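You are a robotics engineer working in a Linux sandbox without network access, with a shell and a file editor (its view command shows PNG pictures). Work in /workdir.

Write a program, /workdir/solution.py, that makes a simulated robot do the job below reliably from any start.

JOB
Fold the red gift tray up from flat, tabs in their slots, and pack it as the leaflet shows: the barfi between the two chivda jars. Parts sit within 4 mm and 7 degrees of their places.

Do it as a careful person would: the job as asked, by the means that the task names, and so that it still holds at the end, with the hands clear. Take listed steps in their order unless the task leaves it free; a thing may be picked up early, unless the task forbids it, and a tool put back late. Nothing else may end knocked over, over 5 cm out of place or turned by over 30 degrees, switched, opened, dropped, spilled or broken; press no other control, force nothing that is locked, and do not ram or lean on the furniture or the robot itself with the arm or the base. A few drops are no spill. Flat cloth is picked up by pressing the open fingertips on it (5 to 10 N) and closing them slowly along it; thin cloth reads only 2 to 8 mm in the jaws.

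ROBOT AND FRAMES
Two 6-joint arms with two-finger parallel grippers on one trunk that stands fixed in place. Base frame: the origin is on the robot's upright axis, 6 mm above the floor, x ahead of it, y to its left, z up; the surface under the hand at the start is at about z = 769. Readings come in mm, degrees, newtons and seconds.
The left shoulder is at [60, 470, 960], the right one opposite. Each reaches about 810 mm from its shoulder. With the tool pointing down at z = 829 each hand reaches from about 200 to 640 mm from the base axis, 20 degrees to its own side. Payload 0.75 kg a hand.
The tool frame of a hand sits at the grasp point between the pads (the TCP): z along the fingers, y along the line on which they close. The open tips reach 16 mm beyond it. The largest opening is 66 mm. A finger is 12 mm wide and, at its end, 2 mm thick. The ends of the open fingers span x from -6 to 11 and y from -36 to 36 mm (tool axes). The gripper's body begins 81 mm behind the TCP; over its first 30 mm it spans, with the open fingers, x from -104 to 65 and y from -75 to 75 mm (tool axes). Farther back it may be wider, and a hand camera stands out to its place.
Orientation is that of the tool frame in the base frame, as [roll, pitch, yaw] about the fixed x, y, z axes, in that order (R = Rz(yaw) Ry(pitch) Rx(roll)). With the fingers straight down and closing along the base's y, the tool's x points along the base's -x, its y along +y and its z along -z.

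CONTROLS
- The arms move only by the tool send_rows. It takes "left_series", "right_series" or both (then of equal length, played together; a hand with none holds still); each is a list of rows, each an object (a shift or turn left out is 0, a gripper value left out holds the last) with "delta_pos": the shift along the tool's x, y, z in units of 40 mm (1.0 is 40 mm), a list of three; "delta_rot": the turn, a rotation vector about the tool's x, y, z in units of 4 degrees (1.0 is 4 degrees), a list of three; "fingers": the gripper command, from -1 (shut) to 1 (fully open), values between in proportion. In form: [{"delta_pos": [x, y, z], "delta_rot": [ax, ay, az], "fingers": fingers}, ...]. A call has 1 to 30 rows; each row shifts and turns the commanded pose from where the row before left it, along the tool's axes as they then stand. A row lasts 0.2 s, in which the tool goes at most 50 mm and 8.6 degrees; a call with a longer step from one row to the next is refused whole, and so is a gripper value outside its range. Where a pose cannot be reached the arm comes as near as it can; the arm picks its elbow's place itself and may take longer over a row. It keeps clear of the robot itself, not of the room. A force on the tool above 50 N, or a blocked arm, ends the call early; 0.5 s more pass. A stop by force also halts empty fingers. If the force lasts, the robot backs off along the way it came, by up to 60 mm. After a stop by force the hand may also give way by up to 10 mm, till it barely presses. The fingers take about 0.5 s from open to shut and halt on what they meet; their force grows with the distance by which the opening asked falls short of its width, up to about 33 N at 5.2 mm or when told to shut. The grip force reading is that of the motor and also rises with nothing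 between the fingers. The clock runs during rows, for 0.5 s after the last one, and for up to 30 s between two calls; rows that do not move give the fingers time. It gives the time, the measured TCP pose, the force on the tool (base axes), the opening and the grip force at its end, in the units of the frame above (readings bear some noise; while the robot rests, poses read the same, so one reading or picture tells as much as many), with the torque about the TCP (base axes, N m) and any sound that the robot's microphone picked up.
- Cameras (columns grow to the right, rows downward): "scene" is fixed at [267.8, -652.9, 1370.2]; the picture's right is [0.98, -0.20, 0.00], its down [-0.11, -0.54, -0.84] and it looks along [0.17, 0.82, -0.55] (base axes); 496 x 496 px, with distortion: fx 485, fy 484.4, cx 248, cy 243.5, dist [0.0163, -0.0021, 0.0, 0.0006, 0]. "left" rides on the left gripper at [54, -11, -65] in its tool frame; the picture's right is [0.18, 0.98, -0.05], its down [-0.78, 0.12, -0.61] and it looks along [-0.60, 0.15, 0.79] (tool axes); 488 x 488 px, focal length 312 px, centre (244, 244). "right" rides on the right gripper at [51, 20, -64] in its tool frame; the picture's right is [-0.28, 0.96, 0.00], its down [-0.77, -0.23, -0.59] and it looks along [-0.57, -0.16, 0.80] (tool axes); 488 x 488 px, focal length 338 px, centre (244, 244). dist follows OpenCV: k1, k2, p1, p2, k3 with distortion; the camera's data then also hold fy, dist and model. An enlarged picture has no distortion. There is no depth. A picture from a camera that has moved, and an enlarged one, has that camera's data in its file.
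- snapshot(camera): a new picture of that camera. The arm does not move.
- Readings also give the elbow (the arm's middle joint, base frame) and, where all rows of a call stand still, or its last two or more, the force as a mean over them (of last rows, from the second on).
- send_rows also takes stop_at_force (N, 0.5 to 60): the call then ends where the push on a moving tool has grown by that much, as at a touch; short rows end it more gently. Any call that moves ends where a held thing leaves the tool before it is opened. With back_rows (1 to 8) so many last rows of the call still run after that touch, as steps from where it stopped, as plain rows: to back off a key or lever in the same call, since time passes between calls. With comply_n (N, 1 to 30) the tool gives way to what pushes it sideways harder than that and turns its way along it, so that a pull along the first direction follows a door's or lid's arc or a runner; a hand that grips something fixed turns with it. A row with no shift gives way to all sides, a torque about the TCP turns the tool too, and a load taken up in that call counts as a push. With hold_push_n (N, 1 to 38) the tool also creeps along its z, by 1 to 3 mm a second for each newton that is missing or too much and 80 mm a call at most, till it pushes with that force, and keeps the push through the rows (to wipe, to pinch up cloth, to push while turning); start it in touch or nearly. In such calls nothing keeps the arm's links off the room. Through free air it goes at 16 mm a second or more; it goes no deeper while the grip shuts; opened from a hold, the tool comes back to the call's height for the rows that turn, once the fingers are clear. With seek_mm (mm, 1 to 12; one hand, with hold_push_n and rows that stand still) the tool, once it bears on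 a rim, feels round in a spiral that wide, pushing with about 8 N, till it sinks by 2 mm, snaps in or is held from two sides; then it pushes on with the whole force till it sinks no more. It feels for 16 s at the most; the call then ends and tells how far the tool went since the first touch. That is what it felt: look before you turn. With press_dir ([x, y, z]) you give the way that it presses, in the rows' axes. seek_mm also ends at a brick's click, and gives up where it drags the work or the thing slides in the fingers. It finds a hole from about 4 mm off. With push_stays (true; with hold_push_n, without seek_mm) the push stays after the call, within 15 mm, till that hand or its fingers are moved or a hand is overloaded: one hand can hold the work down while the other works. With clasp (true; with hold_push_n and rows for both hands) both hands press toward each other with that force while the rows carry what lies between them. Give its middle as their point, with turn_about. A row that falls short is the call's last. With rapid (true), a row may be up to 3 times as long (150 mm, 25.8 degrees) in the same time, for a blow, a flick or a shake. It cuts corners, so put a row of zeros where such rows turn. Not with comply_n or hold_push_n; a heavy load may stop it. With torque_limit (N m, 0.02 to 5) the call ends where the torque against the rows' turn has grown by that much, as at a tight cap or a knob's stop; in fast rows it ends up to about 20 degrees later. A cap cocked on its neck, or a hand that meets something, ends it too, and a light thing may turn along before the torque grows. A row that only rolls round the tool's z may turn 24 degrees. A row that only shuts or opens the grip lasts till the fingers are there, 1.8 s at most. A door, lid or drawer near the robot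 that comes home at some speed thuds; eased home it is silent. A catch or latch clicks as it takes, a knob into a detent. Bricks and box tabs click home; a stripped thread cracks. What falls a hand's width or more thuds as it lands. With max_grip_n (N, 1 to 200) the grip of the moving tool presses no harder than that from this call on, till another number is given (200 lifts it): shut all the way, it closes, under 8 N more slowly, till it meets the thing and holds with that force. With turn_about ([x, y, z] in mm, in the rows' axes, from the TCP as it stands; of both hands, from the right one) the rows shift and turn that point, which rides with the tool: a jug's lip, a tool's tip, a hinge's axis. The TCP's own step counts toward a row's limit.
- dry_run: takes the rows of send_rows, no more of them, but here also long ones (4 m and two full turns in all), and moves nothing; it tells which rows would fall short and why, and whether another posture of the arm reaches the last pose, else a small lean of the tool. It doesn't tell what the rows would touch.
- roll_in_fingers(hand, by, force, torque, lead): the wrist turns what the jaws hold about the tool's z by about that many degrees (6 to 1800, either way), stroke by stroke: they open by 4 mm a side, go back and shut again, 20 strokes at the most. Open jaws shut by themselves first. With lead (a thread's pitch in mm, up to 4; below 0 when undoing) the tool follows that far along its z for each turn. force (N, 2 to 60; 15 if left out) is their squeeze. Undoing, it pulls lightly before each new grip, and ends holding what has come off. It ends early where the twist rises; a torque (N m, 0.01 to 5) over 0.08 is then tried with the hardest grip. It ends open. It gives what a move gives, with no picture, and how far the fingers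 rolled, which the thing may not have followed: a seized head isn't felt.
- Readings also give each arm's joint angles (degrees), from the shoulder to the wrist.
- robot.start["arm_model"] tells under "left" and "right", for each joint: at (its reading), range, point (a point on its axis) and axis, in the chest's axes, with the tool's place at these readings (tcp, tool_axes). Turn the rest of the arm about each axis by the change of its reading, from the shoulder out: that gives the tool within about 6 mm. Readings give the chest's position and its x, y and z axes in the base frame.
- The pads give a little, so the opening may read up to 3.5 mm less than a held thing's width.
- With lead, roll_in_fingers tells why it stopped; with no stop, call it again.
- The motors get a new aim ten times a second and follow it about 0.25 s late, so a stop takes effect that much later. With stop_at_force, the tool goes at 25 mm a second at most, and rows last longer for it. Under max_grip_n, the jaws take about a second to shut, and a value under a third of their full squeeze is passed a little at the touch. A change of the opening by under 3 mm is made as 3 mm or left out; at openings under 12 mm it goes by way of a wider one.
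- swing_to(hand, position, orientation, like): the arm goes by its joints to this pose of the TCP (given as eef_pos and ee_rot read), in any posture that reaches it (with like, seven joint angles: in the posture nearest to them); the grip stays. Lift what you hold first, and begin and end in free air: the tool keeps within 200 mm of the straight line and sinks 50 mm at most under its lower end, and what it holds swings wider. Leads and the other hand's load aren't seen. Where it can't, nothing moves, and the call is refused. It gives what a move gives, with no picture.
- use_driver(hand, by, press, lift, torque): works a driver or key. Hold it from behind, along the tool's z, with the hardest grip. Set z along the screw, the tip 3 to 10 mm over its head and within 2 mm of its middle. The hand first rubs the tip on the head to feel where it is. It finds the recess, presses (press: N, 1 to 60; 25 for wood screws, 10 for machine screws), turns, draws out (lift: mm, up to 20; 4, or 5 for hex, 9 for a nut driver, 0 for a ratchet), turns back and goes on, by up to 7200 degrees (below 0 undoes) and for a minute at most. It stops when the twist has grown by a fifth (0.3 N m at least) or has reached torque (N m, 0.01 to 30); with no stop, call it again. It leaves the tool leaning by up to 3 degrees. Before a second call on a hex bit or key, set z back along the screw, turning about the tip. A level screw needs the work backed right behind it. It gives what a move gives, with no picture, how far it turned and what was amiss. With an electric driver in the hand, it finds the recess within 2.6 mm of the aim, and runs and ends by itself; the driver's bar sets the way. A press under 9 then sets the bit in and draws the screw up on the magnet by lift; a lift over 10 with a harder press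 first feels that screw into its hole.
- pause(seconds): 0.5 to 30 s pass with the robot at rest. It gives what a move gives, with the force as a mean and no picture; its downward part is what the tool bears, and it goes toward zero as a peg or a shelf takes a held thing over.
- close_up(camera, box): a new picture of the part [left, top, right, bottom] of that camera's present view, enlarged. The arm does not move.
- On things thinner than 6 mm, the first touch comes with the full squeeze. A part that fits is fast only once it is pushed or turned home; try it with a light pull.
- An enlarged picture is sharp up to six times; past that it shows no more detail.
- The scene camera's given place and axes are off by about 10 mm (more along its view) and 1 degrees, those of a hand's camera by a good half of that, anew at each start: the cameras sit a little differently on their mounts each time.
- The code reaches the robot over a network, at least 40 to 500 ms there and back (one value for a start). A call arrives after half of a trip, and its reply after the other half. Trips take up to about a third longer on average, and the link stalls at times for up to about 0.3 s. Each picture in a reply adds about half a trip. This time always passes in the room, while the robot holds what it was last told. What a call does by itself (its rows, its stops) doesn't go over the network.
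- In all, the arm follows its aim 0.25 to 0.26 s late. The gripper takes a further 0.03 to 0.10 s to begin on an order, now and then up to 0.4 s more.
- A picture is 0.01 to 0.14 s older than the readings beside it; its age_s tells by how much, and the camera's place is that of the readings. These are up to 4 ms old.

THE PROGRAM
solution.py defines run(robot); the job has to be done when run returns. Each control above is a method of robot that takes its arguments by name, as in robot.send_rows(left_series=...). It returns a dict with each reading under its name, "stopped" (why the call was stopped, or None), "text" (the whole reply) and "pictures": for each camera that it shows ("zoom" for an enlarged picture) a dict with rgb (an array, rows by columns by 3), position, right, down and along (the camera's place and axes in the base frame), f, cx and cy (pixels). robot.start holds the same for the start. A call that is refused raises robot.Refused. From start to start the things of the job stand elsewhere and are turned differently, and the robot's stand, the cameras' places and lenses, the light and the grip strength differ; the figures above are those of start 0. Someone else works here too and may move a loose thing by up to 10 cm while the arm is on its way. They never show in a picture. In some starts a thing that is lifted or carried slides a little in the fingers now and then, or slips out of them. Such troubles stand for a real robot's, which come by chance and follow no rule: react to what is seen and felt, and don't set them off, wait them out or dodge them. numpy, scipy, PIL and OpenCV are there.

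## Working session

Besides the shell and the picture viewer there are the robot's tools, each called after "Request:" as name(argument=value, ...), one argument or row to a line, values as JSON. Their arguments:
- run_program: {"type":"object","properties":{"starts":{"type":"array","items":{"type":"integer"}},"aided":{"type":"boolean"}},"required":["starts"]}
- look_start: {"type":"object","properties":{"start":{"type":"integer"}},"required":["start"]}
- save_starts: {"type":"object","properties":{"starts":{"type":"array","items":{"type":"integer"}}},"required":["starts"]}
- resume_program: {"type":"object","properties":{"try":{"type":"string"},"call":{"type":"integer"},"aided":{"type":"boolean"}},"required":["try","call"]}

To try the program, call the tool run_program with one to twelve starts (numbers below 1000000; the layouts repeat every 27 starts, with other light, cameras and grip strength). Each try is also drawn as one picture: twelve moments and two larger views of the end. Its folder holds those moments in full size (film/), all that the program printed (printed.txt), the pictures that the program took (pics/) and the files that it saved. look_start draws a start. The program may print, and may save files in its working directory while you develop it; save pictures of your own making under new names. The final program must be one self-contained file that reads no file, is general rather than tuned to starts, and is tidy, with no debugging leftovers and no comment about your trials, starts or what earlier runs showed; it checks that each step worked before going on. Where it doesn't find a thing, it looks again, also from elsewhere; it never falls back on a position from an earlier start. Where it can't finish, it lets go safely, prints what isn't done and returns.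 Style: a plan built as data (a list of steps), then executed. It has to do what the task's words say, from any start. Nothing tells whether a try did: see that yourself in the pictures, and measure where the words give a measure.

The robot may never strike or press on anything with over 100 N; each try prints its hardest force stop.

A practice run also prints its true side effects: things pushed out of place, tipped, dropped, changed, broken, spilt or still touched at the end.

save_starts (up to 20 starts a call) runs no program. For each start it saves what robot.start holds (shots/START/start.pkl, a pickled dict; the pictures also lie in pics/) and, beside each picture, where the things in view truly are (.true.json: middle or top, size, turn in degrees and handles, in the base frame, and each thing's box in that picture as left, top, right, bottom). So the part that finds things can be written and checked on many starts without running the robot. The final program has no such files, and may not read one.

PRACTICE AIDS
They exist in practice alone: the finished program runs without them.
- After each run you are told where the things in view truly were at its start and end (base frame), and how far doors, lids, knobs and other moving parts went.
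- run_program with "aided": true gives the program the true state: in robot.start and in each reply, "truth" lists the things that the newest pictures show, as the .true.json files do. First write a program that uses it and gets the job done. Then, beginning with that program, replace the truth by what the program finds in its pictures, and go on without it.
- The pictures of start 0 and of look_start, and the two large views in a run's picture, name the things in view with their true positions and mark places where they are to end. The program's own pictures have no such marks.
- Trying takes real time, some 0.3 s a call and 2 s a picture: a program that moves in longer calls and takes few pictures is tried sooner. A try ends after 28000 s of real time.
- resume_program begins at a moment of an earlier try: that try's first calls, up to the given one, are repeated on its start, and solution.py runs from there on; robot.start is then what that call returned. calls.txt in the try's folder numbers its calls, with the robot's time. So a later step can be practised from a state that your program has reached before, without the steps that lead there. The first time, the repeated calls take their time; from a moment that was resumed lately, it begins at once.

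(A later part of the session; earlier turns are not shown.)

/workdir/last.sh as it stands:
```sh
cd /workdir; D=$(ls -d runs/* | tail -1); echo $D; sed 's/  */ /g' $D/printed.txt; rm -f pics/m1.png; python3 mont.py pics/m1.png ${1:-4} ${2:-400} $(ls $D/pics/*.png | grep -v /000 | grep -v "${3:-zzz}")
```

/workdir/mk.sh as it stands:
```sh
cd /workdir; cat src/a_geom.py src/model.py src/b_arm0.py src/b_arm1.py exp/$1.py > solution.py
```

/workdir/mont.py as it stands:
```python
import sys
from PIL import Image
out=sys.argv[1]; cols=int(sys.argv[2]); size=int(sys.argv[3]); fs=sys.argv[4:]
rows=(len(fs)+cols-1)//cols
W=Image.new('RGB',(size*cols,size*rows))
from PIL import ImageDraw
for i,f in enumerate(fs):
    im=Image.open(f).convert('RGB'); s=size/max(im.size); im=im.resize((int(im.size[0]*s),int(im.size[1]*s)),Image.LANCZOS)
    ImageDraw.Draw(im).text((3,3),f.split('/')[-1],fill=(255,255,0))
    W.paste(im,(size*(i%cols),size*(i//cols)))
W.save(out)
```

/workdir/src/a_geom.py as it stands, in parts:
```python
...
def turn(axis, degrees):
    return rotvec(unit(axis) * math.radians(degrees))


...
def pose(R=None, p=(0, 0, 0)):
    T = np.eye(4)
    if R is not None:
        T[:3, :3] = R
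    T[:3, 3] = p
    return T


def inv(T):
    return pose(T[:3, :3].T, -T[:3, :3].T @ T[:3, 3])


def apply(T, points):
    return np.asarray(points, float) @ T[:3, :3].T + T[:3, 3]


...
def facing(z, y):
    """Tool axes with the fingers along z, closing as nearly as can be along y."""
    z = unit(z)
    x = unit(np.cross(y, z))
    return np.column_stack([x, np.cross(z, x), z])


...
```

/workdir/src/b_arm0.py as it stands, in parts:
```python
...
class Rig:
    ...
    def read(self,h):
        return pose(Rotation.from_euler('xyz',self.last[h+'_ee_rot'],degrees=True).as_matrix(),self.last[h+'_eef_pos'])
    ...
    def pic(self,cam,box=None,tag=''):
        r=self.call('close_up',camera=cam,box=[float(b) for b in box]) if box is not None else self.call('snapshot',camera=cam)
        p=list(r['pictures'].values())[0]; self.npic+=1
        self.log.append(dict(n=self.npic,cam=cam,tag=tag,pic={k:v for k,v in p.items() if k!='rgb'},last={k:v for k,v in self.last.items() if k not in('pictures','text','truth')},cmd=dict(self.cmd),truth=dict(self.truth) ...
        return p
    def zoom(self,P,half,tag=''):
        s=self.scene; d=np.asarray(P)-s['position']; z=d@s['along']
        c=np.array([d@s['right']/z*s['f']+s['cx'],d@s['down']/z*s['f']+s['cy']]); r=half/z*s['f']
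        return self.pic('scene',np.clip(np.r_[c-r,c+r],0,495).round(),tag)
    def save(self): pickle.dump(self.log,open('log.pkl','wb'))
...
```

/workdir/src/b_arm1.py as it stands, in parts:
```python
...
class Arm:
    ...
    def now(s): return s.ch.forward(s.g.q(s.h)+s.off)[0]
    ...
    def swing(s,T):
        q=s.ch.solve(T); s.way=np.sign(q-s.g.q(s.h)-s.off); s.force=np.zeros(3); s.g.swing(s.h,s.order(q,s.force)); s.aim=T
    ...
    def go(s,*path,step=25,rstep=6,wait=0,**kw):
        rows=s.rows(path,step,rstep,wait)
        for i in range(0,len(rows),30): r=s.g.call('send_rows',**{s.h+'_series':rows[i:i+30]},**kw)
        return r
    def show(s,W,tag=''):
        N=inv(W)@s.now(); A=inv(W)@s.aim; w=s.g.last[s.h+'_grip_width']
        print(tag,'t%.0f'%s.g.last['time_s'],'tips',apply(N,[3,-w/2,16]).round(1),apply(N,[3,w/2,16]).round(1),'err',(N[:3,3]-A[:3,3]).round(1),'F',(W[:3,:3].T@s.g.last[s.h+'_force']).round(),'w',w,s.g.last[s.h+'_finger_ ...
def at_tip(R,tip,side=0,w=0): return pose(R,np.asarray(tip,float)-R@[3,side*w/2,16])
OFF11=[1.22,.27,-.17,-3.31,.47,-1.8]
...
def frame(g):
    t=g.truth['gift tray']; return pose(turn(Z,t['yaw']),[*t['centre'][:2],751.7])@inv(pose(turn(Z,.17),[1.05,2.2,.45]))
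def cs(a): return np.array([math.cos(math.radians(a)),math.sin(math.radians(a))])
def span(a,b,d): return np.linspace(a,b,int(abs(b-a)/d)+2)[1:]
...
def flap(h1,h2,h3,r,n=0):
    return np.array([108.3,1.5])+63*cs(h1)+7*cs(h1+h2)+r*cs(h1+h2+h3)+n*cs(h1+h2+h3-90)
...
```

Request:
resume_program(
  try="020_start11",
  call=188,
  aided=true,
)

```text
start 11: the program ran to its end; ended at 385 s after 14 calls; force stops 1, the hardest at 62 N; side effects: the hand isn't clear of gift; picture: runs/021_start11/film.png
truly, at the start (base frame, mm): gift tray middle [406.0, 153.0, 753.0], turned -93.0 degrees; barfi pack middle [543.0, -216.0, 777.0], turned -152.0 degrees; chivda jar middle [364.0, -210.0, 787.0], turned 124.0 degrees; chivda jar middle [440.0, -227.0, 787.0], turned -78.0 degrees; snack board middle [441.0, -240.0, 757.0], turned -86.0 degrees; gift tray front wall middle [305.0, 157.0, 753.0], turned to 0.0 degrees (shut 90.0, open 0.0); gift tray right front ear middle [301.0, 21.0, 753.0], turned to 0.0 degrees (shut 90.0, open 0.0); gift tray right outer wall middle [400.0, 13.0, 753.0], turned to 0.0 degrees (shut 90.0, open 0.0); gift tray right inner wall middle [397.0, -56.0, 753.0], turned to 0.0 degrees (shut 90.0, open 0.0); gift tray right wall top middle [398.0, -22.0, 753.0], turned to 0.0 degrees (shut 90.0, open 0.0); gift tray left front ear middle [313.0, 293.0, 753.0], turned to 0.0 degrees (shut 90.0, open 0.0); gift tray back wall middle [506.0, 148.0, 753.0], turned to 0.0 degrees (shut 90.0, open 0.0); gift tray right back ear middle [499.0, 12.0, 753.0], turned to 0.0 degrees (shut 90.0, open 0.0); gift tray left outer wall middle [412.0, 292.0, 753.0], turned to 0.0 degrees (shut 90.0, open 0.0); gift tray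 left wall top middle [414.0, 327.0, 753.0], turned to 0.0 degrees (shut 90.0, open 0.0); gift tray left inner wall middle [415.0, 362.0, 753.0], turned to 0.0 degrees (shut 90.0, open 0.0)
truly, at the end (base frame, mm): gift tray middle [405.0, 58.0, 753.0], turned -87.0 degrees; chivda jar middle [365.0, -212.0, 787.0], turned 124.0 degrees; gift tray right outer wall middle [412.0, -82.0, 753.0], turned to -0.0 degrees (shut 90.0, open 0.0); gift tray right front ear middle [330.0, -81.0, 782.0], turned to -10.8 degrees (shut 90.0, open 0.0); gift tray right wall top middle [414.0, -117.0, 753.0], turned to 0.2 degrees (shut 90.0, open 0.0); gift tray right back ear middle [486.0, -74.0, 783.0], turned to 0.0 degrees (shut 90.0, open 0.0); gift tray front wall middle [329.0, 54.0, 784.0], turned to 76.7 degrees (shut 90.0, open 0.0); gift tray back wall middle [480.0, 61.0, 785.0], turned to 80.4 degrees (shut 90.0, open 0.0); gift tray right inner wall middle [415.0, -151.0, 754.0], turned to 0.0 degrees (shut 90.0, open 0.0); gift tray left inner wall middle [397.0, 231.0, 802.0], turned to 70.1 degrees (shut 90.0, open 0.0); gift tray left back ear middle [445.0, 177.0, 788.0], turned to 67.8 degrees (shut 90.0, open 0.0); gift tray left front ear middle [352.0, 172.0, 790.0], turned to 68.7 degrees (shut 90.0, open 0.0); gift tray left wall top middle [397.0, 231.0, 769.0], turned to 12.4 degrees (shut 90.0, open 0.0); gift tray left outer wall middle [399.0, 197.0, 761.0], turned to 13.1 degrees (shut 90.0, open 0.0); snack board middle [441.0, -243.0, 757.0], turned -86.0 degrees; gift tray leaflet middle [731.0, 91.0, 883.0], turned -91.0 degrees
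truly, parts that move: gift tray front wall turns from 90 (shut) to 0 (open) degrees: 0 at the start, 0 to 85.4 on the way, 76.7 at the end; gift tray right front ear turns from 90 (shut) to 0 (open) degrees: 0 at the start, -12 to 0 on the way, -10.8 at the end; gift tray right outer wall turns from 90 (shut) to 0 (open) degrees: 0 at the start, -0.4 to 0.2 on the way, -0 at the end; gift tray right inner wall turns from 90 (shut) to 0 (open) degrees: 0 at the start, 0 to 0 on the way, 0 at the end; gift tray right wall top turns from 90 (shut) to 0 (open) degrees: 0 at the start, 0 to 0.3 on the way, 0.2 at the end; gift tray left front ear turns from 90 (shut) to 0 (open) degrees: 0 at the start, -9.8 to 131.5 on the way, 68.7 at the end; gift tray back wall turns from 90 (shut) to 0 (open) degrees: 0 at the start, 0 to 142.9 on the way, 80.4 at the end; gift tray right back ear turns from 90 (shut) to 0 (open) degrees: 0 at the start, -11.9 to 0 on the way, 0 at the end
```

```bash
cd /workdir && sh last.sh 3 496 scene
```

```text
runs/021_start11
flat t368 tips [-58.8 1.8 73.5] [-124.8 1.3 73.2] err [-0.4 1.6 1.1] F [-5. -7. 2.] w 66.0 0.4 | [396 112 753] y-87 t0 bw=78 fw=79 lbe=78 lfe=79 liw=84 low=52 lwt=14 rfe=-9
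215 t371 tips [-58. 2.5 65.8] [-124. 2.1 64.9] err [ 4.8 2.1 22.9] F [-0. -5. 47.] w 66.0 0.5 | [396 112 753] y-87 t0 bw=79 fw=79 lbe=78 lfe=78 liw=91 low=49 lwt=21 rfe=-9
STOPPED stopped in row 4 (left hand): the force on the tool passed its limit at 62 N (the readings are from after the stop); the commanded pose is now the measured one
EXTRA {'stops so far': '1, the hardest at 62 N', 'stopped in row 4 (left hand)': 'the force on the tool passed its limit at 62 N (the readings are from after the stop); the commanded pose is now the measured one'}
near t372 tips [-71.6 8.6 67. ] [-120.8 8.3 66.7] err [-8.7 8. 30.9] F [-0. -1. -0.] w 49.2 0.4 | [402 109 753] y-88 t0 bw=79 fw=79 lbe=78 lfe=78 liw=92 low=50 lwt=20 rfe=-9
EXTRA {'stops so far': '1, the hardest at 62 N'}
squeeze t376 tips [-89.1 10.5 66.9] [-109.4 10.5 66.6] err [-9.2 9.9 44.2] F [-1. -2. 24.] w 20.3 33.4 | [405 102 754] y-87 t0 bw=79 fw=79 lbe=76 lfe=76 liw=94 low=44 lwt=19 rfe=-10
EXTRA {'stops so far': '1, the hardest at 62 N'}
ease t377 tips [-97.8 11.4 59.8] [-122.2 11.4 59.5] err [-10.4 10.9 37. ] F [ 6. 7. -1.] w 24.4 1.1 | [405 99 753] y-87 t0 bw=80 fw=80 lbe=68 lfe=69 liw=99 low=29 lwt=19 rfe=-12
EXTRA {'stops so far': '1, the hardest at 62 N'}
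squeeze t380 tips [-113.2 8.9 52.1] [-116.7 8.9 52.1] err [-12.3 8.4 37.1] F [ 1. -1. 14.] w 3.5 13.6 | [405 58 753] y-87 t0 bw=80 fw=76 lbe=67 lfe=68 liw=95 lwt=3 rfe=-10
time_s: 380.5
left_eef_pos: [401.0, 228.1, 820.9]
left_ee_rot: [-177.2, 0.7, -172.1]
left_force: [-0.7, -0.9, 13.9]
left_mean force: [-0.71, -0.06, 14.19]
left_torque: [0.31, 0.21, -0.14]
left_grip_width: 3.5
left_finger_force: 13.6
left_joint angles: [34.6, 24.1, 0.0, 105.0, 2.2, 48.6, 41.0]
left_e
EXTRA {'stops so far': '1, the hardest at 62 N'}
open t382 tips [-94.6 8.2 47.6] [-134.1 8.3 47.2] err [-11.7 7.8 32.4] F [ 1. -0. 1.] w 39.5 0.0 | [405 58 753] y-87 t0 bw=80 fw=76 lbe=67 lfe=68 liw=70 low=13 lwt=12 rfe=-10
EXTRA {'stops so far': '1, the hardest at 62 N'}
up t384 tips [-94.8 7.9 176.2] [-134.3 7.7 175.3] err [-12.1 7.2 40.8] F [ 1. -0. -4.] w 39.5 0.0 | [405 58 753] y-87 t0 bw=80 fw=76 lbe=67 lfe=68 liw=70 low=13 lwt=12 rfe=-10
 
```

View /workdir/pics/m1.png

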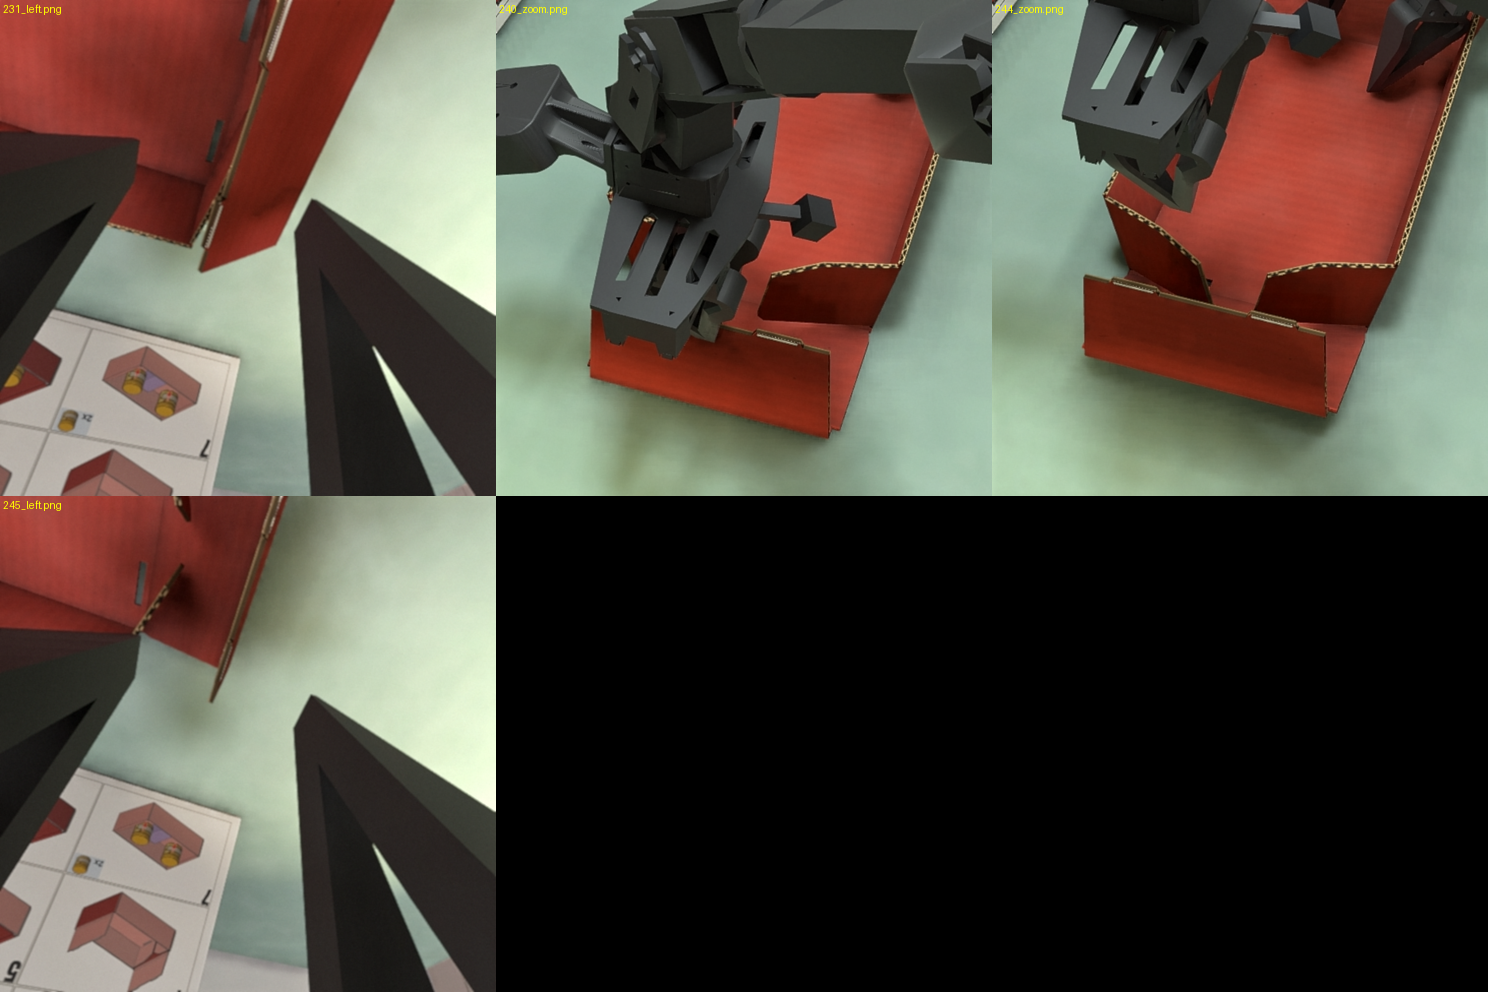

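```bash
cd /workdir && cat >> src/b_arm1.py <<'E'
def roll2(g,L,W,h3=15):
    def P(tip,al=0,w=66,F=(0,0),wc=None):
        return (W@at_tip(turn(Y,al)@facing(-Z,-X),[-tip[0],0,tip[1]],-1,w),w if wc is None else wc,W[:3,:3]@[-F[0],0,F[1]])
    def AB(A,B,F=(0,0)):
        d=np.array(B,float)-A; return P(A,math.degrees(math.atan2(d[1],d[0])),min(66,np.linalg.norm(d)),F)
    L.swing(P((260,100),-50,0)[0]); L.go((L.aim,0),wait=2,max_grip_n=200)
    L.go(P((255,12),-50,0),step=12); L.go(P((255,2),-50,0),P((232,2),-50,0,(0,-3)),step=3); L.show(W,'in')
    L.go(*[P(flap(0,0,a,52),-50,0) for a in span(0,45,3)]); L.show(W,'h3'); g.pic('scene')
    L.go(*[P(flap(a,10*a/50,45,48),-50,min(55,a*1.5)) for a in span(0,50,4)]); L.show(W,'h1 50')
    for h1,ps,zb in ((70,145,42),(88,165,45),(91,180,45),(91,200,45),(91,218,38)):
        A=flap(h1,15,ps-h1-15,50,1); B=np.array([108.3,1.5])+zb*cs(h1)+1.5*cs(h1-90)
        L.go(AB(A,B,(0,-3) if ps>175 else (0,0)),step=4,rstep=3); L.show(W,(h1,ps))
    g.zoom(apply(W,[-80,0,40]),130); g.pic('scene')
    for k in range(6):
        w=g.last['left_grip_width']; z=max(14,67-math.sqrt(52**2-max(0,w-22)**2))
        L.go(P((110-max(9,w-12),z),0,max(9,w-12),(0,-5),0),step=2,wait=8); L.show(W,'squeeze'); w=g.last['left_grip_width']
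        if w<10: break
        L.go(P((110-w-2,z),0,w+4,(0,-5)),wait=2); L.show(W,'ease')
    g.zoom(apply(W,[-80,0,40]),130); g.pic('scene')
    L.go((L.aim,40),wait=3); L.show(W,'open')
    L.go(pose(None,[0,0,120])@L.aim); L.show(W,'up'); g.zoom(apply(W,[-80,0,40]),130); g.pic('left')
E
cat > exp/e16.py <<'E'
def run(robot):
    g=Rig(robot); g.scene=g.pic('scene')
    L=Arm(g,'left',OFF11); t=g.truth
    roll2(g,L,frame(g))
    g.save(); print(' '*2500)
E
sh mk.sh e16; grep -E " 32[2-6]\." runs/020_start11/calls.txt
```

```text
158 322.7 s send_rows
159 324.1 s send_rows
160 325.8 s swing_to
```

Request:
resume_program(
  try="020_start11",
  call=159,
  aided=true,
)

```text
start 11: the program ran to its end; ended at 368 s after 26 calls; force stops 1, the hardest at 53 N; side effects: the hand isn't clear of gift; picture: runs/022_start11/film.png
truly, at the start (base frame, mm): gift tray middle [406.0, 153.0, 753.0], turned -93.0 degrees; barfi pack middle [543.0, -216.0, 777.0], turned -152.0 degrees; chivda jar middle [364.0, -210.0, 787.0], turned 124.0 degrees; chivda jar middle [440.0, -227.0, 787.0], turned -78.0 degrees; snack board middle [441.0, -240.0, 757.0], turned -86.0 degrees; gift tray front wall middle [305.0, 157.0, 753.0], turned to 0.0 degrees (shut 90.0, open 0.0); gift tray right front ear middle [301.0, 21.0, 753.0], turned to 0.0 degrees (shut 90.0, open 0.0); gift tray right outer wall middle [400.0, 13.0, 753.0], turned to 0.0 degrees (shut 90.0, open 0.0); gift tray right inner wall middle [397.0, -56.0, 753.0], turned to 0.0 degrees (shut 90.0, open 0.0); gift tray right wall top middle [398.0, -22.0, 753.0], turned to 0.0 degrees (shut 90.0, open 0.0); gift tray left front ear middle [313.0, 293.0, 753.0], turned to 0.0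 degrees (shut 90.0, open 0.0); gift tray back wall middle [506.0, 148.0, 753.0], turned to 0.0 degrees (shut 90.0, open 0.0); gift tray right back ear middle [499.0, 12.0, 753.0], turned to 0.0 degrees (shut 90.0, open 0.0); gift tray left outer wall middle [412.0, 292.0, 753.0], turned to 0.0 degrees (shut 90.0, open 0.0); gift tray left wall top middle [414.0, 327.0, 753.0], turned to 0.0 degrees (shut 90.0, open 0.0); gift tray left inner wall middle [415.0, 362.0, 753.0], turned to 0.0 degrees (shut 90.0, open 0.0)
truly, at the end (base frame, mm): gift tray middle [399.0, 100.0, 753.0], turned -88.0 degrees; chivda jar middle [364.0, -210.0, 787.0], turned 124.0 degrees; gift tray right outer wall middle [405.0, -40.0, 753.0], turned to -0.0 degrees (shut 90.0, open 0.0); gift tray right wall top middle [407.0, -75.0, 753.0], turned to 0.5 degrees (shut 90.0, open 0.0); gift tray right back ear middle [481.0, -33.0, 783.0], turned to 0.0 degrees (shut 90.0, open 0.0); gift tray right front ear middle [324.0, -39.0, 782.0], turned to -9.7 degrees (shut 90.0, open 0.0); gift tray right inner wall middle [408.0, -109.0, 754.0], turned to 0.1 degrees (shut 90.0, open 0.0); gift tray left inner wall middle [394.0, 235.0, 836.0], turned to 53.2 degrees (shut 90.0, open 0.0); gift tray front wall middle [323.0, 97.0, 784.0], turned to 76.2 degrees (shut 90.0, open 0.0); gift tray back wall middle [476.0, 103.0, 784.0], turned to 76.2 degrees (shut 90.0, open 0.0); gift tray left wall top middle [393.0, 249.0, 806.0], turned to 15.2 degrees (shut 90.0, open 0.0); gift tray left back ear middle [441.0, 214.0, 790.0], turned to 76.5 degrees (shut 90.0, open 0.0); gift tray left front ear middle [348.0, 210.0, 790.0], turned to 76.6 degrees (shut 90.0, open 0.0); gift tray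 left outer wall middle [394.0, 228.0, 778.0], turned to 50.9 degrees (shut 90.0, open 0.0); snack board middle [441.0, -240.0, 757.0], turned -86.0 degrees; gift tray leaflet middle [731.0, 91.0, 883.0], turned -91.0 degrees
truly, parts that move: gift tray front wall turns from 90 (shut) to 0 (open) degrees: 0 at the start, 0 to 85.4 on the way, 76.2 at the end; gift tray right front ear turns from 90 (shut) to 0 (open) degrees: 0 at the start, -9.8 to 0 on the way, -9.7 at the end; gift tray right outer wall turns from 90 (shut) to 0 (open) degrees: 0 at the start, -1 to 1.5 on the way, -0 at the end; gift tray right inner wall turns from 90 (shut) to 0 (open) degrees: 0 at the start, 0 to 0.1 on the way, 0.1 at the end; gift tray right wall top turns from 90 (shut) to 0 (open) degrees: 0 at the start, 0 to 0.5 on the way, 0.5 at the end; gift tray left front ear turns from 90 (shut) to 0 (open) degrees: 0 at the start, -9.8 to 131.5 on the way, 76.6 at the end; gift tray back wall turns from 90 (shut) to 0 (open) degrees: 0 at the start, 0 to 142.9 on the way, 76.2 at the end; gift tray right back ear turns from 90 (shut) to 0 (open) degrees: 0 at the start, -11.9 to 0 on the way, 0 at the end
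```

```bash
cd /workdir && sh last.sh 3 496 scene
```

```text
runs/022_start11
in t334 tips [-236.3 -0.6 1. ] [-236.3 -0.6 1. ] err [-4.1 -0.7 -0.9] F [-3. 0. 2.] w 0.0 25.0 | [396 111 754] y-86 t0 bw=83 fw=75 lbe=64 lfe=63 liw=7 lwt=-1 rfe=-9
h3 t338 tips [-221.9 0.7 38.2] [-221.9 0.7 38.2] err [-6.8 0.5 -0. ] F [-6. 3. -4.] w 0.0 24.2 | [396 111 753] y-87 t0 bw=83 fw=75 lbe=64 lfe=63 liw=28 low=1 lwt=11 rfe=-9
h1 50 t341 tips [-141.5 5.5 103.7] [-177.4 5.8 61.5] err [-1.8 5.3 1.6] F [-2. -1. -4.] w 55.4 0.0 | [396 111 753] y-87 t0 bw=74 fw=75 lbe=77 lfe=63 liw=29 low=57 lwt=11 rfe=-9
(70, 145) t344 tips [-91.7 2.6 97.8] [-124.7 3.1 42.5] err [-1.2 2.7 1.3] F [-3. -4. 5.] w 64.4 0.3 | [396 111 753] y-87 t0 bw=74 fw=75 lbe=91 lfe=63 liw=23 low=90 lwt=11 rfe=-9
(88, 165) t347 tips [-64.9 5.4 87. ] [-115.8 5.5 48. ] err [-4.3 5.2 1.7] F [-4. 0. -4.] w 64.1 0.0 | [396 111 753] y-87 t0 bw=74 fw=75 lbe=107 lfe=63 liw=33 low=95 lwt=11 rfe=-9
(91, 180) t348 tips [-59.4 6.2 74.2] [-114.4 5.8 47.8] err [-4.8 5.8 1.6] F [-6. -5. 5.] w 61.0 0.0 | [396 111 753] y-87 t0 bw=74 fw=75 lbe=106 lfe=63 liw=41 low=94 lwt=11 rfe=-9
(91, 200) t351 tips [-61. 6.3 65. ] [-110.8 6.1 56.4] err [-2.5 6. 9.9] F [-11. -8. 18.] w 50.5 0.1 | [396 111 753] y-87 t0 bw=74 fw=75 lbe=103 lfe=63 liw=69 low=94 lwt=11 rfe=-9
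(91, 218) t352 tips [-62.3 7.3 62.6] [-105.5 7.3 59.7] err [ 2.8 7. 20.9] F [-15. -15. 30.] w 43.3 0.0 | [397 111 753] y-87 t0 bw=74 fw=75 lbe=101 lfe=63 liw=77 low=93 lwt=11 rfe=-9
STOPPED stopped in row 8 (left hand): the force on the tool passed its limit at 53 N (the readings are from after the stop); the commanded pose is now the measured one
EXTRA {'stops so far': '1, the hardest at 53 N', 'stopped in row 8 (left hand)': 'the force on the tool passed its limit at 53 N (the readings are from after the stop); the commanded pose is now the measured one'}
squeeze t355 tips [-65.8 10.5 62. ] [-111.4 10. 60.1] err [ 5. 9.7 41.6] F [-3. -3. 2.] w 45.6 3.8 | [399 110 753] y-87 t0 bw=75 fw=75 lbe=97 lfe=96 liw=91 low=92 lwt=13 rfe=-9
EXTRA {'stops so far': '1, the hardest at 53 N'}
ease t356 tips [-57.1 14.1 67.2] [-107.1 13.8 65. ] err [ 4.3 13.3 46.6] F [-7. -6. 2.] w 50.0 0.7 | [400 110 754] y-88 t1 bw=75 fw=75 lbe=91 lfe=91 liw=77 low=90 lwt=21 rfe=-9
EXTRA {'stops so far': '1, the hardest at 53 N'}
squeeze t359 tips [-74.5 15.4 73. ] [-93.9 15.2 72. ] err [ 6. 14.6 49.4] F [ 5. 5. -1.] w 19.4 33.0 | [401 101 756] y-88 t1 bw=75 fw=75 lbe=98 lfe=99 liw=99 low=92 lwt=3 rfe=-9 row=1
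EXTRA {'stops so far': '1, the hardest at 53 N'}
ease t360 tips [-79.9 14. 72.1] [-103.4 14. 70.8] err [ 7.8 13.2 48.3] F [ 6. 5. -1.] w 23.6 0.7 | [401 101 753] y-88 t0 bw=75 fw=75 lbe=87 lfe=87 liw=74 low=84 lwt=22 rfe=-9
EXTRA {'stops so far': '1, the hardest at 53 N'}
squeeze t363 tips [-89.9 15.6 71. ] [-89.9 15.6 71. ] err [13.1 14.6 56.1] F [ 2. -0. 15.] w 0.0 25.6 | [401 98 753] y-88 t0 bw=75 fw=75 lbe=87 lfe=87 liw=78 low=84 lwt=27 rfe=-9
EXTRA {'stops so far': '1, the hardest at 53 N'}
open t365 tips [-69.7 15.8 72.9] [-109.6 15.8 70. ] err [13.3 14.9 56.5] F [ 1. -1. 14.] w 40.0 0.1 | [401 103 754] y-88 t0 bw=76 fw=76 lbe=84 lfe=84 liw=77 low=71 lwt=28 rfe=-9 row=-1
EXTRA {'stops so far': '1, the hardest at 53 N'}
up t367 tips [-81.3 8.3 185.6] [-121.3 8.4 183.4] err [ 2. 7.5 49.6] F [ 1. -0. -5.] w 40.0 0.1 | [399 100 753] y-88 t0 bw=76 fw=76 lbe=76 lfe=76 liw=53 low=50 lwt=15 rfe=-9
 
```

```bash
cd /workdir && cat >> src/b_arm1.py <<'E'
def sweep(g,L,W,sv,end=152):
    def P(u,v,z,F=(0,0)): return (W@at_tip(facing(-Z,turn(Z,sv*-20)@Y),[-u,sv*v,z]),0,W[:3,:3]@[-F[0],sv*F[1],0])
    def E(a): return P(*(np.array([104.9,69])+42*cs(-a)+9*cs(90-a)),43,1.5*cs(-90-a)*min(1,max(0,a/60)))
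    L.swing(P(140,112,110)[0]); L.go((L.aim,0),wait=2)
    L.go(P(140,112,43),step=14); L.go(*[E(a) for a in span(-10,end,8)],step=8); g.pic('scene'); L.show(W,'ear')
    L.go(*[E(a) for a in span(end,85,12)]); L.go(pose(None,[0,0,50])@L.aim,P(70,110,93),P(70,110,48),step=14); L.show(W,'free')
    L.go(P(70,73,48,(0,-2)),step=6); L.show(W,'nudge'); L.go(P(70,100,48),P(70,100,110),step=14); g.pic('scene'); L.show(W,'up')
E
python3 - <<'E'
s=open('/workdir/src/b_arm1.py').read()
s=s.replace("L.go(*[P(flap(a,10*a/50,45,48),-50,min(55,a*1.5)) for a in span(0,50,4)])","L.go(*[P(flap(a,11,33,52),-50,min(50,a*1.5)) for a in span(0,60,4)])")
s=s.replace("((70,145,42),(88,165,45),(91,180,45),(91,200,45),(91,218,38))","((78,140,48),(84,160,48),(86,180,48),(87,200,45),(89,218,38))").replace("A=flap(h1,15,ps-h1-15,50,1)","A=flap(h1,(ps-h1)*.35,(ps-h1)*.65,52,1)")
s=s.replace("L.show(W,(h1,ps))","g.pic('scene'); L.show(W,(h1,ps))").replace("w=g.last['left_grip_width']; z=max(14,67-math.sqrt(52**2-max(0,w-22)**2))","w=g.last['left_grip_width']; z=max(16,apply(inv(W)@L.now(),[3,-w/2,16])[2]-10)")
open('/workdir/src/b_arm1.py','w').write(s)
E
cat > exp/e17.py <<'E'
def run(robot):
    g=Rig(robot); g.scene=g.pic('scene')
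    L=Arm(g,'left',OFF11); t=g.truth
    sweep(g,L,frame(g),-1); sweep(g,L,frame(g),1)
    roll2(g,L,frame(g))
    g.save(); print(' '*2500)
E
sh mk.sh e17
```

```text
(no output)
```

Request:
resume_program(
  try="020_start11",
  call=159,
  aided=true,
)

```text
start 11: the program ran to its end; ended at 413 s after 49 calls; force stops 0; side effects: gift right side is still touched; picture: runs/023_start11/film.png
truly, at the start (base frame, mm): gift tray middle [406.0, 153.0, 753.0], turned -93.0 degrees; barfi pack middle [543.0, -216.0, 777.0], turned -152.0 degrees; chivda jar middle [364.0, -210.0, 787.0], turned 124.0 degrees; chivda jar middle [440.0, -227.0, 787.0], turned -78.0 degrees; snack board middle [441.0, -240.0, 757.0], turned -86.0 degrees; gift tray front wall middle [305.0, 157.0, 753.0], turned to 0.0 degrees (shut 90.0, open 0.0); gift tray right front ear middle [301.0, 21.0, 753.0], turned to 0.0 degrees (shut 90.0, open 0.0); gift tray right outer wall middle [400.0, 13.0, 753.0], turned to 0.0 degrees (shut 90.0, open 0.0); gift tray right inner wall middle [397.0, -56.0, 753.0], turned to 0.0 degrees (shut 90.0, open 0.0); gift tray right wall top middle [398.0, -22.0, 753.0], turned to 0.0 degrees (shut 90.0, open 0.0); gift tray left front ear middle [313.0, 293.0, 753.0], turned to 0.0 degrees (shut 90.0, open 0.0); gift tray back wall middle [506.0, 148.0, 753.0], turned to 0.0 degrees (shut 90.0, open 0.0); gift tray right back ear middle [499.0, 12.0, 753.0], turned to 0.0 degrees (shut 90.0, open 0.0); gift tray left outer wall middle [412.0, 292.0, 753.0], turned to 0.0 degrees (shut 90.0, open 0.0); gift tray left wall top middle [414.0, 327.0, 753.0], turned to 0.0 degrees (shut 90.0, open 0.0); gift tray left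 inner wall middle [415.0, 362.0, 753.0], turned to 0.0 degrees (shut 90.0, open 0.0)
truly, at the end (base frame, mm): gift tray middle [394.0, 111.0, 753.0], turned -86.0 degrees; barfi pack middle [543.0, -216.0, 777.0], turned -152.0 degrees; chivda jar middle [364.0, -210.0, 787.0], turned 124.0 degrees; chivda jar middle [440.0, -227.0, 787.0], turned -78.0 degrees; gift tray right outer wall middle [403.0, -28.0, 753.0], turned to -0.0 degrees (shut 90.0, open 0.0); gift tray right wall top middle [406.0, -63.0, 753.0], turned to 0.3 degrees (shut 90.0, open 0.0); gift tray right inner wall middle [408.0, -97.0, 754.0], turned to -0.0 degrees (shut 90.0, open 0.0); gift tray right front ear middle [325.0, -29.0, 783.0], turned to -10.8 degrees (shut 90.0, open 0.0); gift tray right back ear middle [476.0, -19.0, 783.0], turned to 0.0 degrees (shut 90.0, open 0.0); gift tray left inner wall middle [386.0, 232.0, 824.0], turned to 70.3 degrees (shut 90.0, open 0.0); gift tray left wall top middle [384.0, 259.0, 806.0], turned to 31.0 degrees (shut 90.0, open 0.0); gift tray left back ear middle [428.0, 223.0, 787.0], turned to 81.7 degrees (shut 90.0, open 0.0); gift tray left front ear middle [344.0, 218.0, 787.0], turned to 81.8 degrees (shut 90.0, open 0.0); gift tray left outer wall middle [385.0, 239.0, 778.0], turned to 51.1 degrees (shut 90.0, open 0.0); gift tray front wall middle [321.0, 106.0, 785.0], turned to 83.1 degrees (shut 90.0, open 0.0); gift tray back wall middle [467.0, 116.0, 785.0], turned to 82.9 degrees (shut 90.0, open 0.0)
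truly, parts that move: gift tray front wall turns from 90 (shut) to 0 (open) degrees: 0 at the start, 0 to 92 on the way, 83.1 at the end; gift tray right front ear turns from 90 (shut) to 0 (open) degrees: 0 at the start, -19.9 to 0 on the way, -10.8 at the end; gift tray right outer wall turns from 90 (shut) to 0 (open) degrees: 0 at the start, 0 to 0.4 on the way, -0 at the end; gift tray right inner wall turns from 90 (shut) to 0 (open) degrees: 0 at the start, 0 to 0 on the way, -0 at the end; gift tray right wall top turns from 90 (shut) to 0 (open) degrees: 0 at the start, 0 to 0.3 on the way, 0.3 at the end; gift tray left front ear turns from 90 (shut) to 0 (open) degrees: 0 at the start, 0 to 145.1 on the way, 81.8 at the end; gift tray back wall turns from 90 (shut) to 0 (open) degrees: 0 at the start, 0 to 92 on the way, 82.9 at the end; gift tray right back ear turns from 90 (shut) to 0 (open) degrees: 0 at the start, 0 to 0 on the way, 0 at the end
```

```bash
cd /workdir && sh last.sh 3 496 scene
```

```text
runs/023_start11
ear t338 tips [-71.4 -43.2 42.2] [-71.4 -43.2 42.2] err [ 0.6 -1.8 -0.8] F [-7. -5. 1.] w 0.0 0.1 | [396 112 753] y-86 t0 bw=83 fw=78 lbe=64 lfe=145 liw=7 lwt=-1 rfe=-9
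free t344 tips [ -71.4 -110.8 47.7] [ -71.4 -110.8 47.7] err [-1.4 -0.9 -0.3] F [1. 1. 4.] w 0.0 0.1 | [396 112 753] y-86 t0 bw=83 fw=78 lbe=64 lfe=76 liw=7 lwt=-1 rfe=-9
nudge t346 tips [-71. -75.8 49.6] [-71. -75.8 49.6] err [-0.9 -2.9 1.6] F [ -6. -10. 7.] w 0.0 0.0 | [398 111 753] y-87 t0 bw=83 fw=92 lbe=64 lfe=76 liw=7 lwt=-1 rfe=-19
up t349 tips [-70.9 -99.7 109.7] [-70.9 -99.7 109.7] err [-0.8 0.3 -0.3] F [-0. 1. -5.] w 0.0 0.0 | [398 111 753] y-87 t0 bw=83 fw=85 lbe=64 lfe=76 liw=7 lwt=-1 rfe=-10
ear t359 tips [-73. 43.1 43.6] [-73. 43.1 43.6] err [-1.1 1.9 0.6] F [-7. -7. 2.] w 0.0 0.1 | [398 111 753] y-87 t0 bw=83 fw=85 lbe=146 lfe=76 liw=7 lwt=-1 rfe=-10
free t365 tips [-69. 110.2 47.8] [-69. 110.2 47.8] err [ 0.8 0.2 -0.1] F [ 1. -0. 4.] w 0.0 0.0 | [398 111 753] y-87 t0 bw=81 fw=85 lbe=76 lfe=76 liw=7 lwt=-1 rfe=-10
nudge t367 tips [-69.6 75.2 48.9] [-69.6 75.2 48.9] err [0.3 2.2 0.9] F [ 7. 13. -4.] w 0.0 0.0 | [395 112 754] y-86 t0 bw=92 fw=85 lbe=76 lfe=76 liw=7 lwt=-1 rfe=-10
up t370 tips [-70.8 99.9 110.9] [-70.8 99.9 110.9] err [-0.9 -0. 0.9] F [ 2. 1. -5.] w 0.0 0.1 | [395 112 754] y-86 t0 bw=83 fw=85 lbe=76 lfe=76 liw=7 lwt=-1 rfe=-10
in t379 tips [-236.9 0. 1.5] [-236.9 0. 1.5] err [-4.9 -0.2 -0.3] F [-4. -1. 5.] w 0.0 0.0 | [395 111 754] y-86 t0 bw=83 fw=85 lbe=76 lfe=76 liw=7 lwt=-1 rfe=-10
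h3 t383 tips [-221.2 0.9 38.8] [-221.2 0.9 38.8] err [-6.2 0.6 0.5] F [-7. 5. -4.] w 0.0 0.0 | [395 111 753] y-86 t0 bw=83 fw=85 lbe=76 lfe=76 liw=30 lwt=12 rfe=-10
h1 50 t387 tips [-131.9 4.4 114.3] [-164.2 4.6 75.7] err [-2.5 4.2 1.1] F [-3. -0. -4.] w 50.4 0.0 | [395 111 754] y-86 t0 bw=78 fw=80 lbe=82 lfe=76 liw=25 low=64 lwt=9 rfe=-10
(78, 140) t390 tips [-83.6 4. 103.3] [-120.6 3.9 49.9] err [-2.3 3.8 -0.5] F [-5. -5. 5.] w 65.0 0.0 | [395 111 754] y-86 t0 bw=78 fw=80 lbe=91 lfe=76 liw=26 low=90 lwt=11 rfe=-10
(84, 160) t392 tips [-67.8 4.7 89.6] [-118.6 5. 49.3] err [-3.8 4.7 0.2] F [-4. -0. -5.] w 64.8 0.1 | [395 111 753] y-86 t0 bw=78 fw=80 lbe=105 lfe=107 liw=31 low=93 lwt=27 rfe=-10
(86, 180) t395 tips [-61.4 5.4 71.5] [-116.2 5.2 49.7] err [-3.6 5.1 0.2] F [-6. -4. 3.] w 59.0 0.9 | [395 111 753] y-86 t0 bw=78 fw=79 lbe=97 lfe=98 liw=32 low=91 lwt=53 rfe=-10
(87, 200) t397 tips [-60.7 5.2 54.3] [-116. 4.5 47.4] err [-3.2 4.8 1.1] F [-6. -3. 6.] w 55.7 0.0 | [395 111 753] y-86 t0 bw=78 fw=79 lbe=96 lfe=97 liw=62 low=91 lwt=48 rfe=-10
(89, 218) t399 tips [-63.9 4.6 39.3] [-110.5 4.2 40.5] err [-0.5 4.3 1. ] F [-5. -3. 3.] w 46.6 0.7 | [395 111 753] y-86 t0 bw=79 fw=79 lbe=92 lfe=92 liw=82 low=90 lwt=45 rfe=-10
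squeeze t404 tips [-90.5 5.4 37.4] [-108.7 5.2 37.4] err [-6.9 5.2 8.1] F [-9. -5. 25.] w 18.2 24.0 | [395 111 753] y-86 t0 bw=81 fw=81 lbe=89 lfe=89 liw=115 low=89 lwt=45 rfe=-10
ease t405 tips [-87.8 0.9 27.6] [-110.2 0.8 27.5] err [ 1.8 0.8 -1.8] F [ 9. 7. -0.] w 22.4 2.3 | [394 111 753] y-86 t0 bw=82 fw=82 lbe=89 lfe=89 liw=113 low=89 lwt=46 rfe=-10
squeeze t409 tips [-100.8 1. 25.1] [-108.8 1. 25. ] err [-0.1 0.9 7.5] F [-1. -2. 25.] w 8.0 32.1 | [394 111 753] y-86 t0 bw=83 fw=83 lbe=90 lfe=90 liw=121 low=90 lwt=58 rfe=-10
open t411 tips [-85.6 -0.7 15.4] [-125.7 -0.9 15.3] err [-0.9 -0.8 -2.3] F [1. 1. 3.] w 40.1 0.4 | [394 111 753] y-86 t0 bw=83 fw=83 lbe=89 lfe=89 liw=113 low=89 lwt=49 rfe=-10
up t413 tips [-85.4 0.9 139.4] [-125.4 0.8 139.4] err [-0.6 0.9 1.8] F [ 1. 0. -5.] w 40.0 0.1 | [394 111 753] y-86 t0 bw=82 fw=83 lbe=81 lfe=81 liw=70 low=51 lwt=31 rfe=-10
 
```

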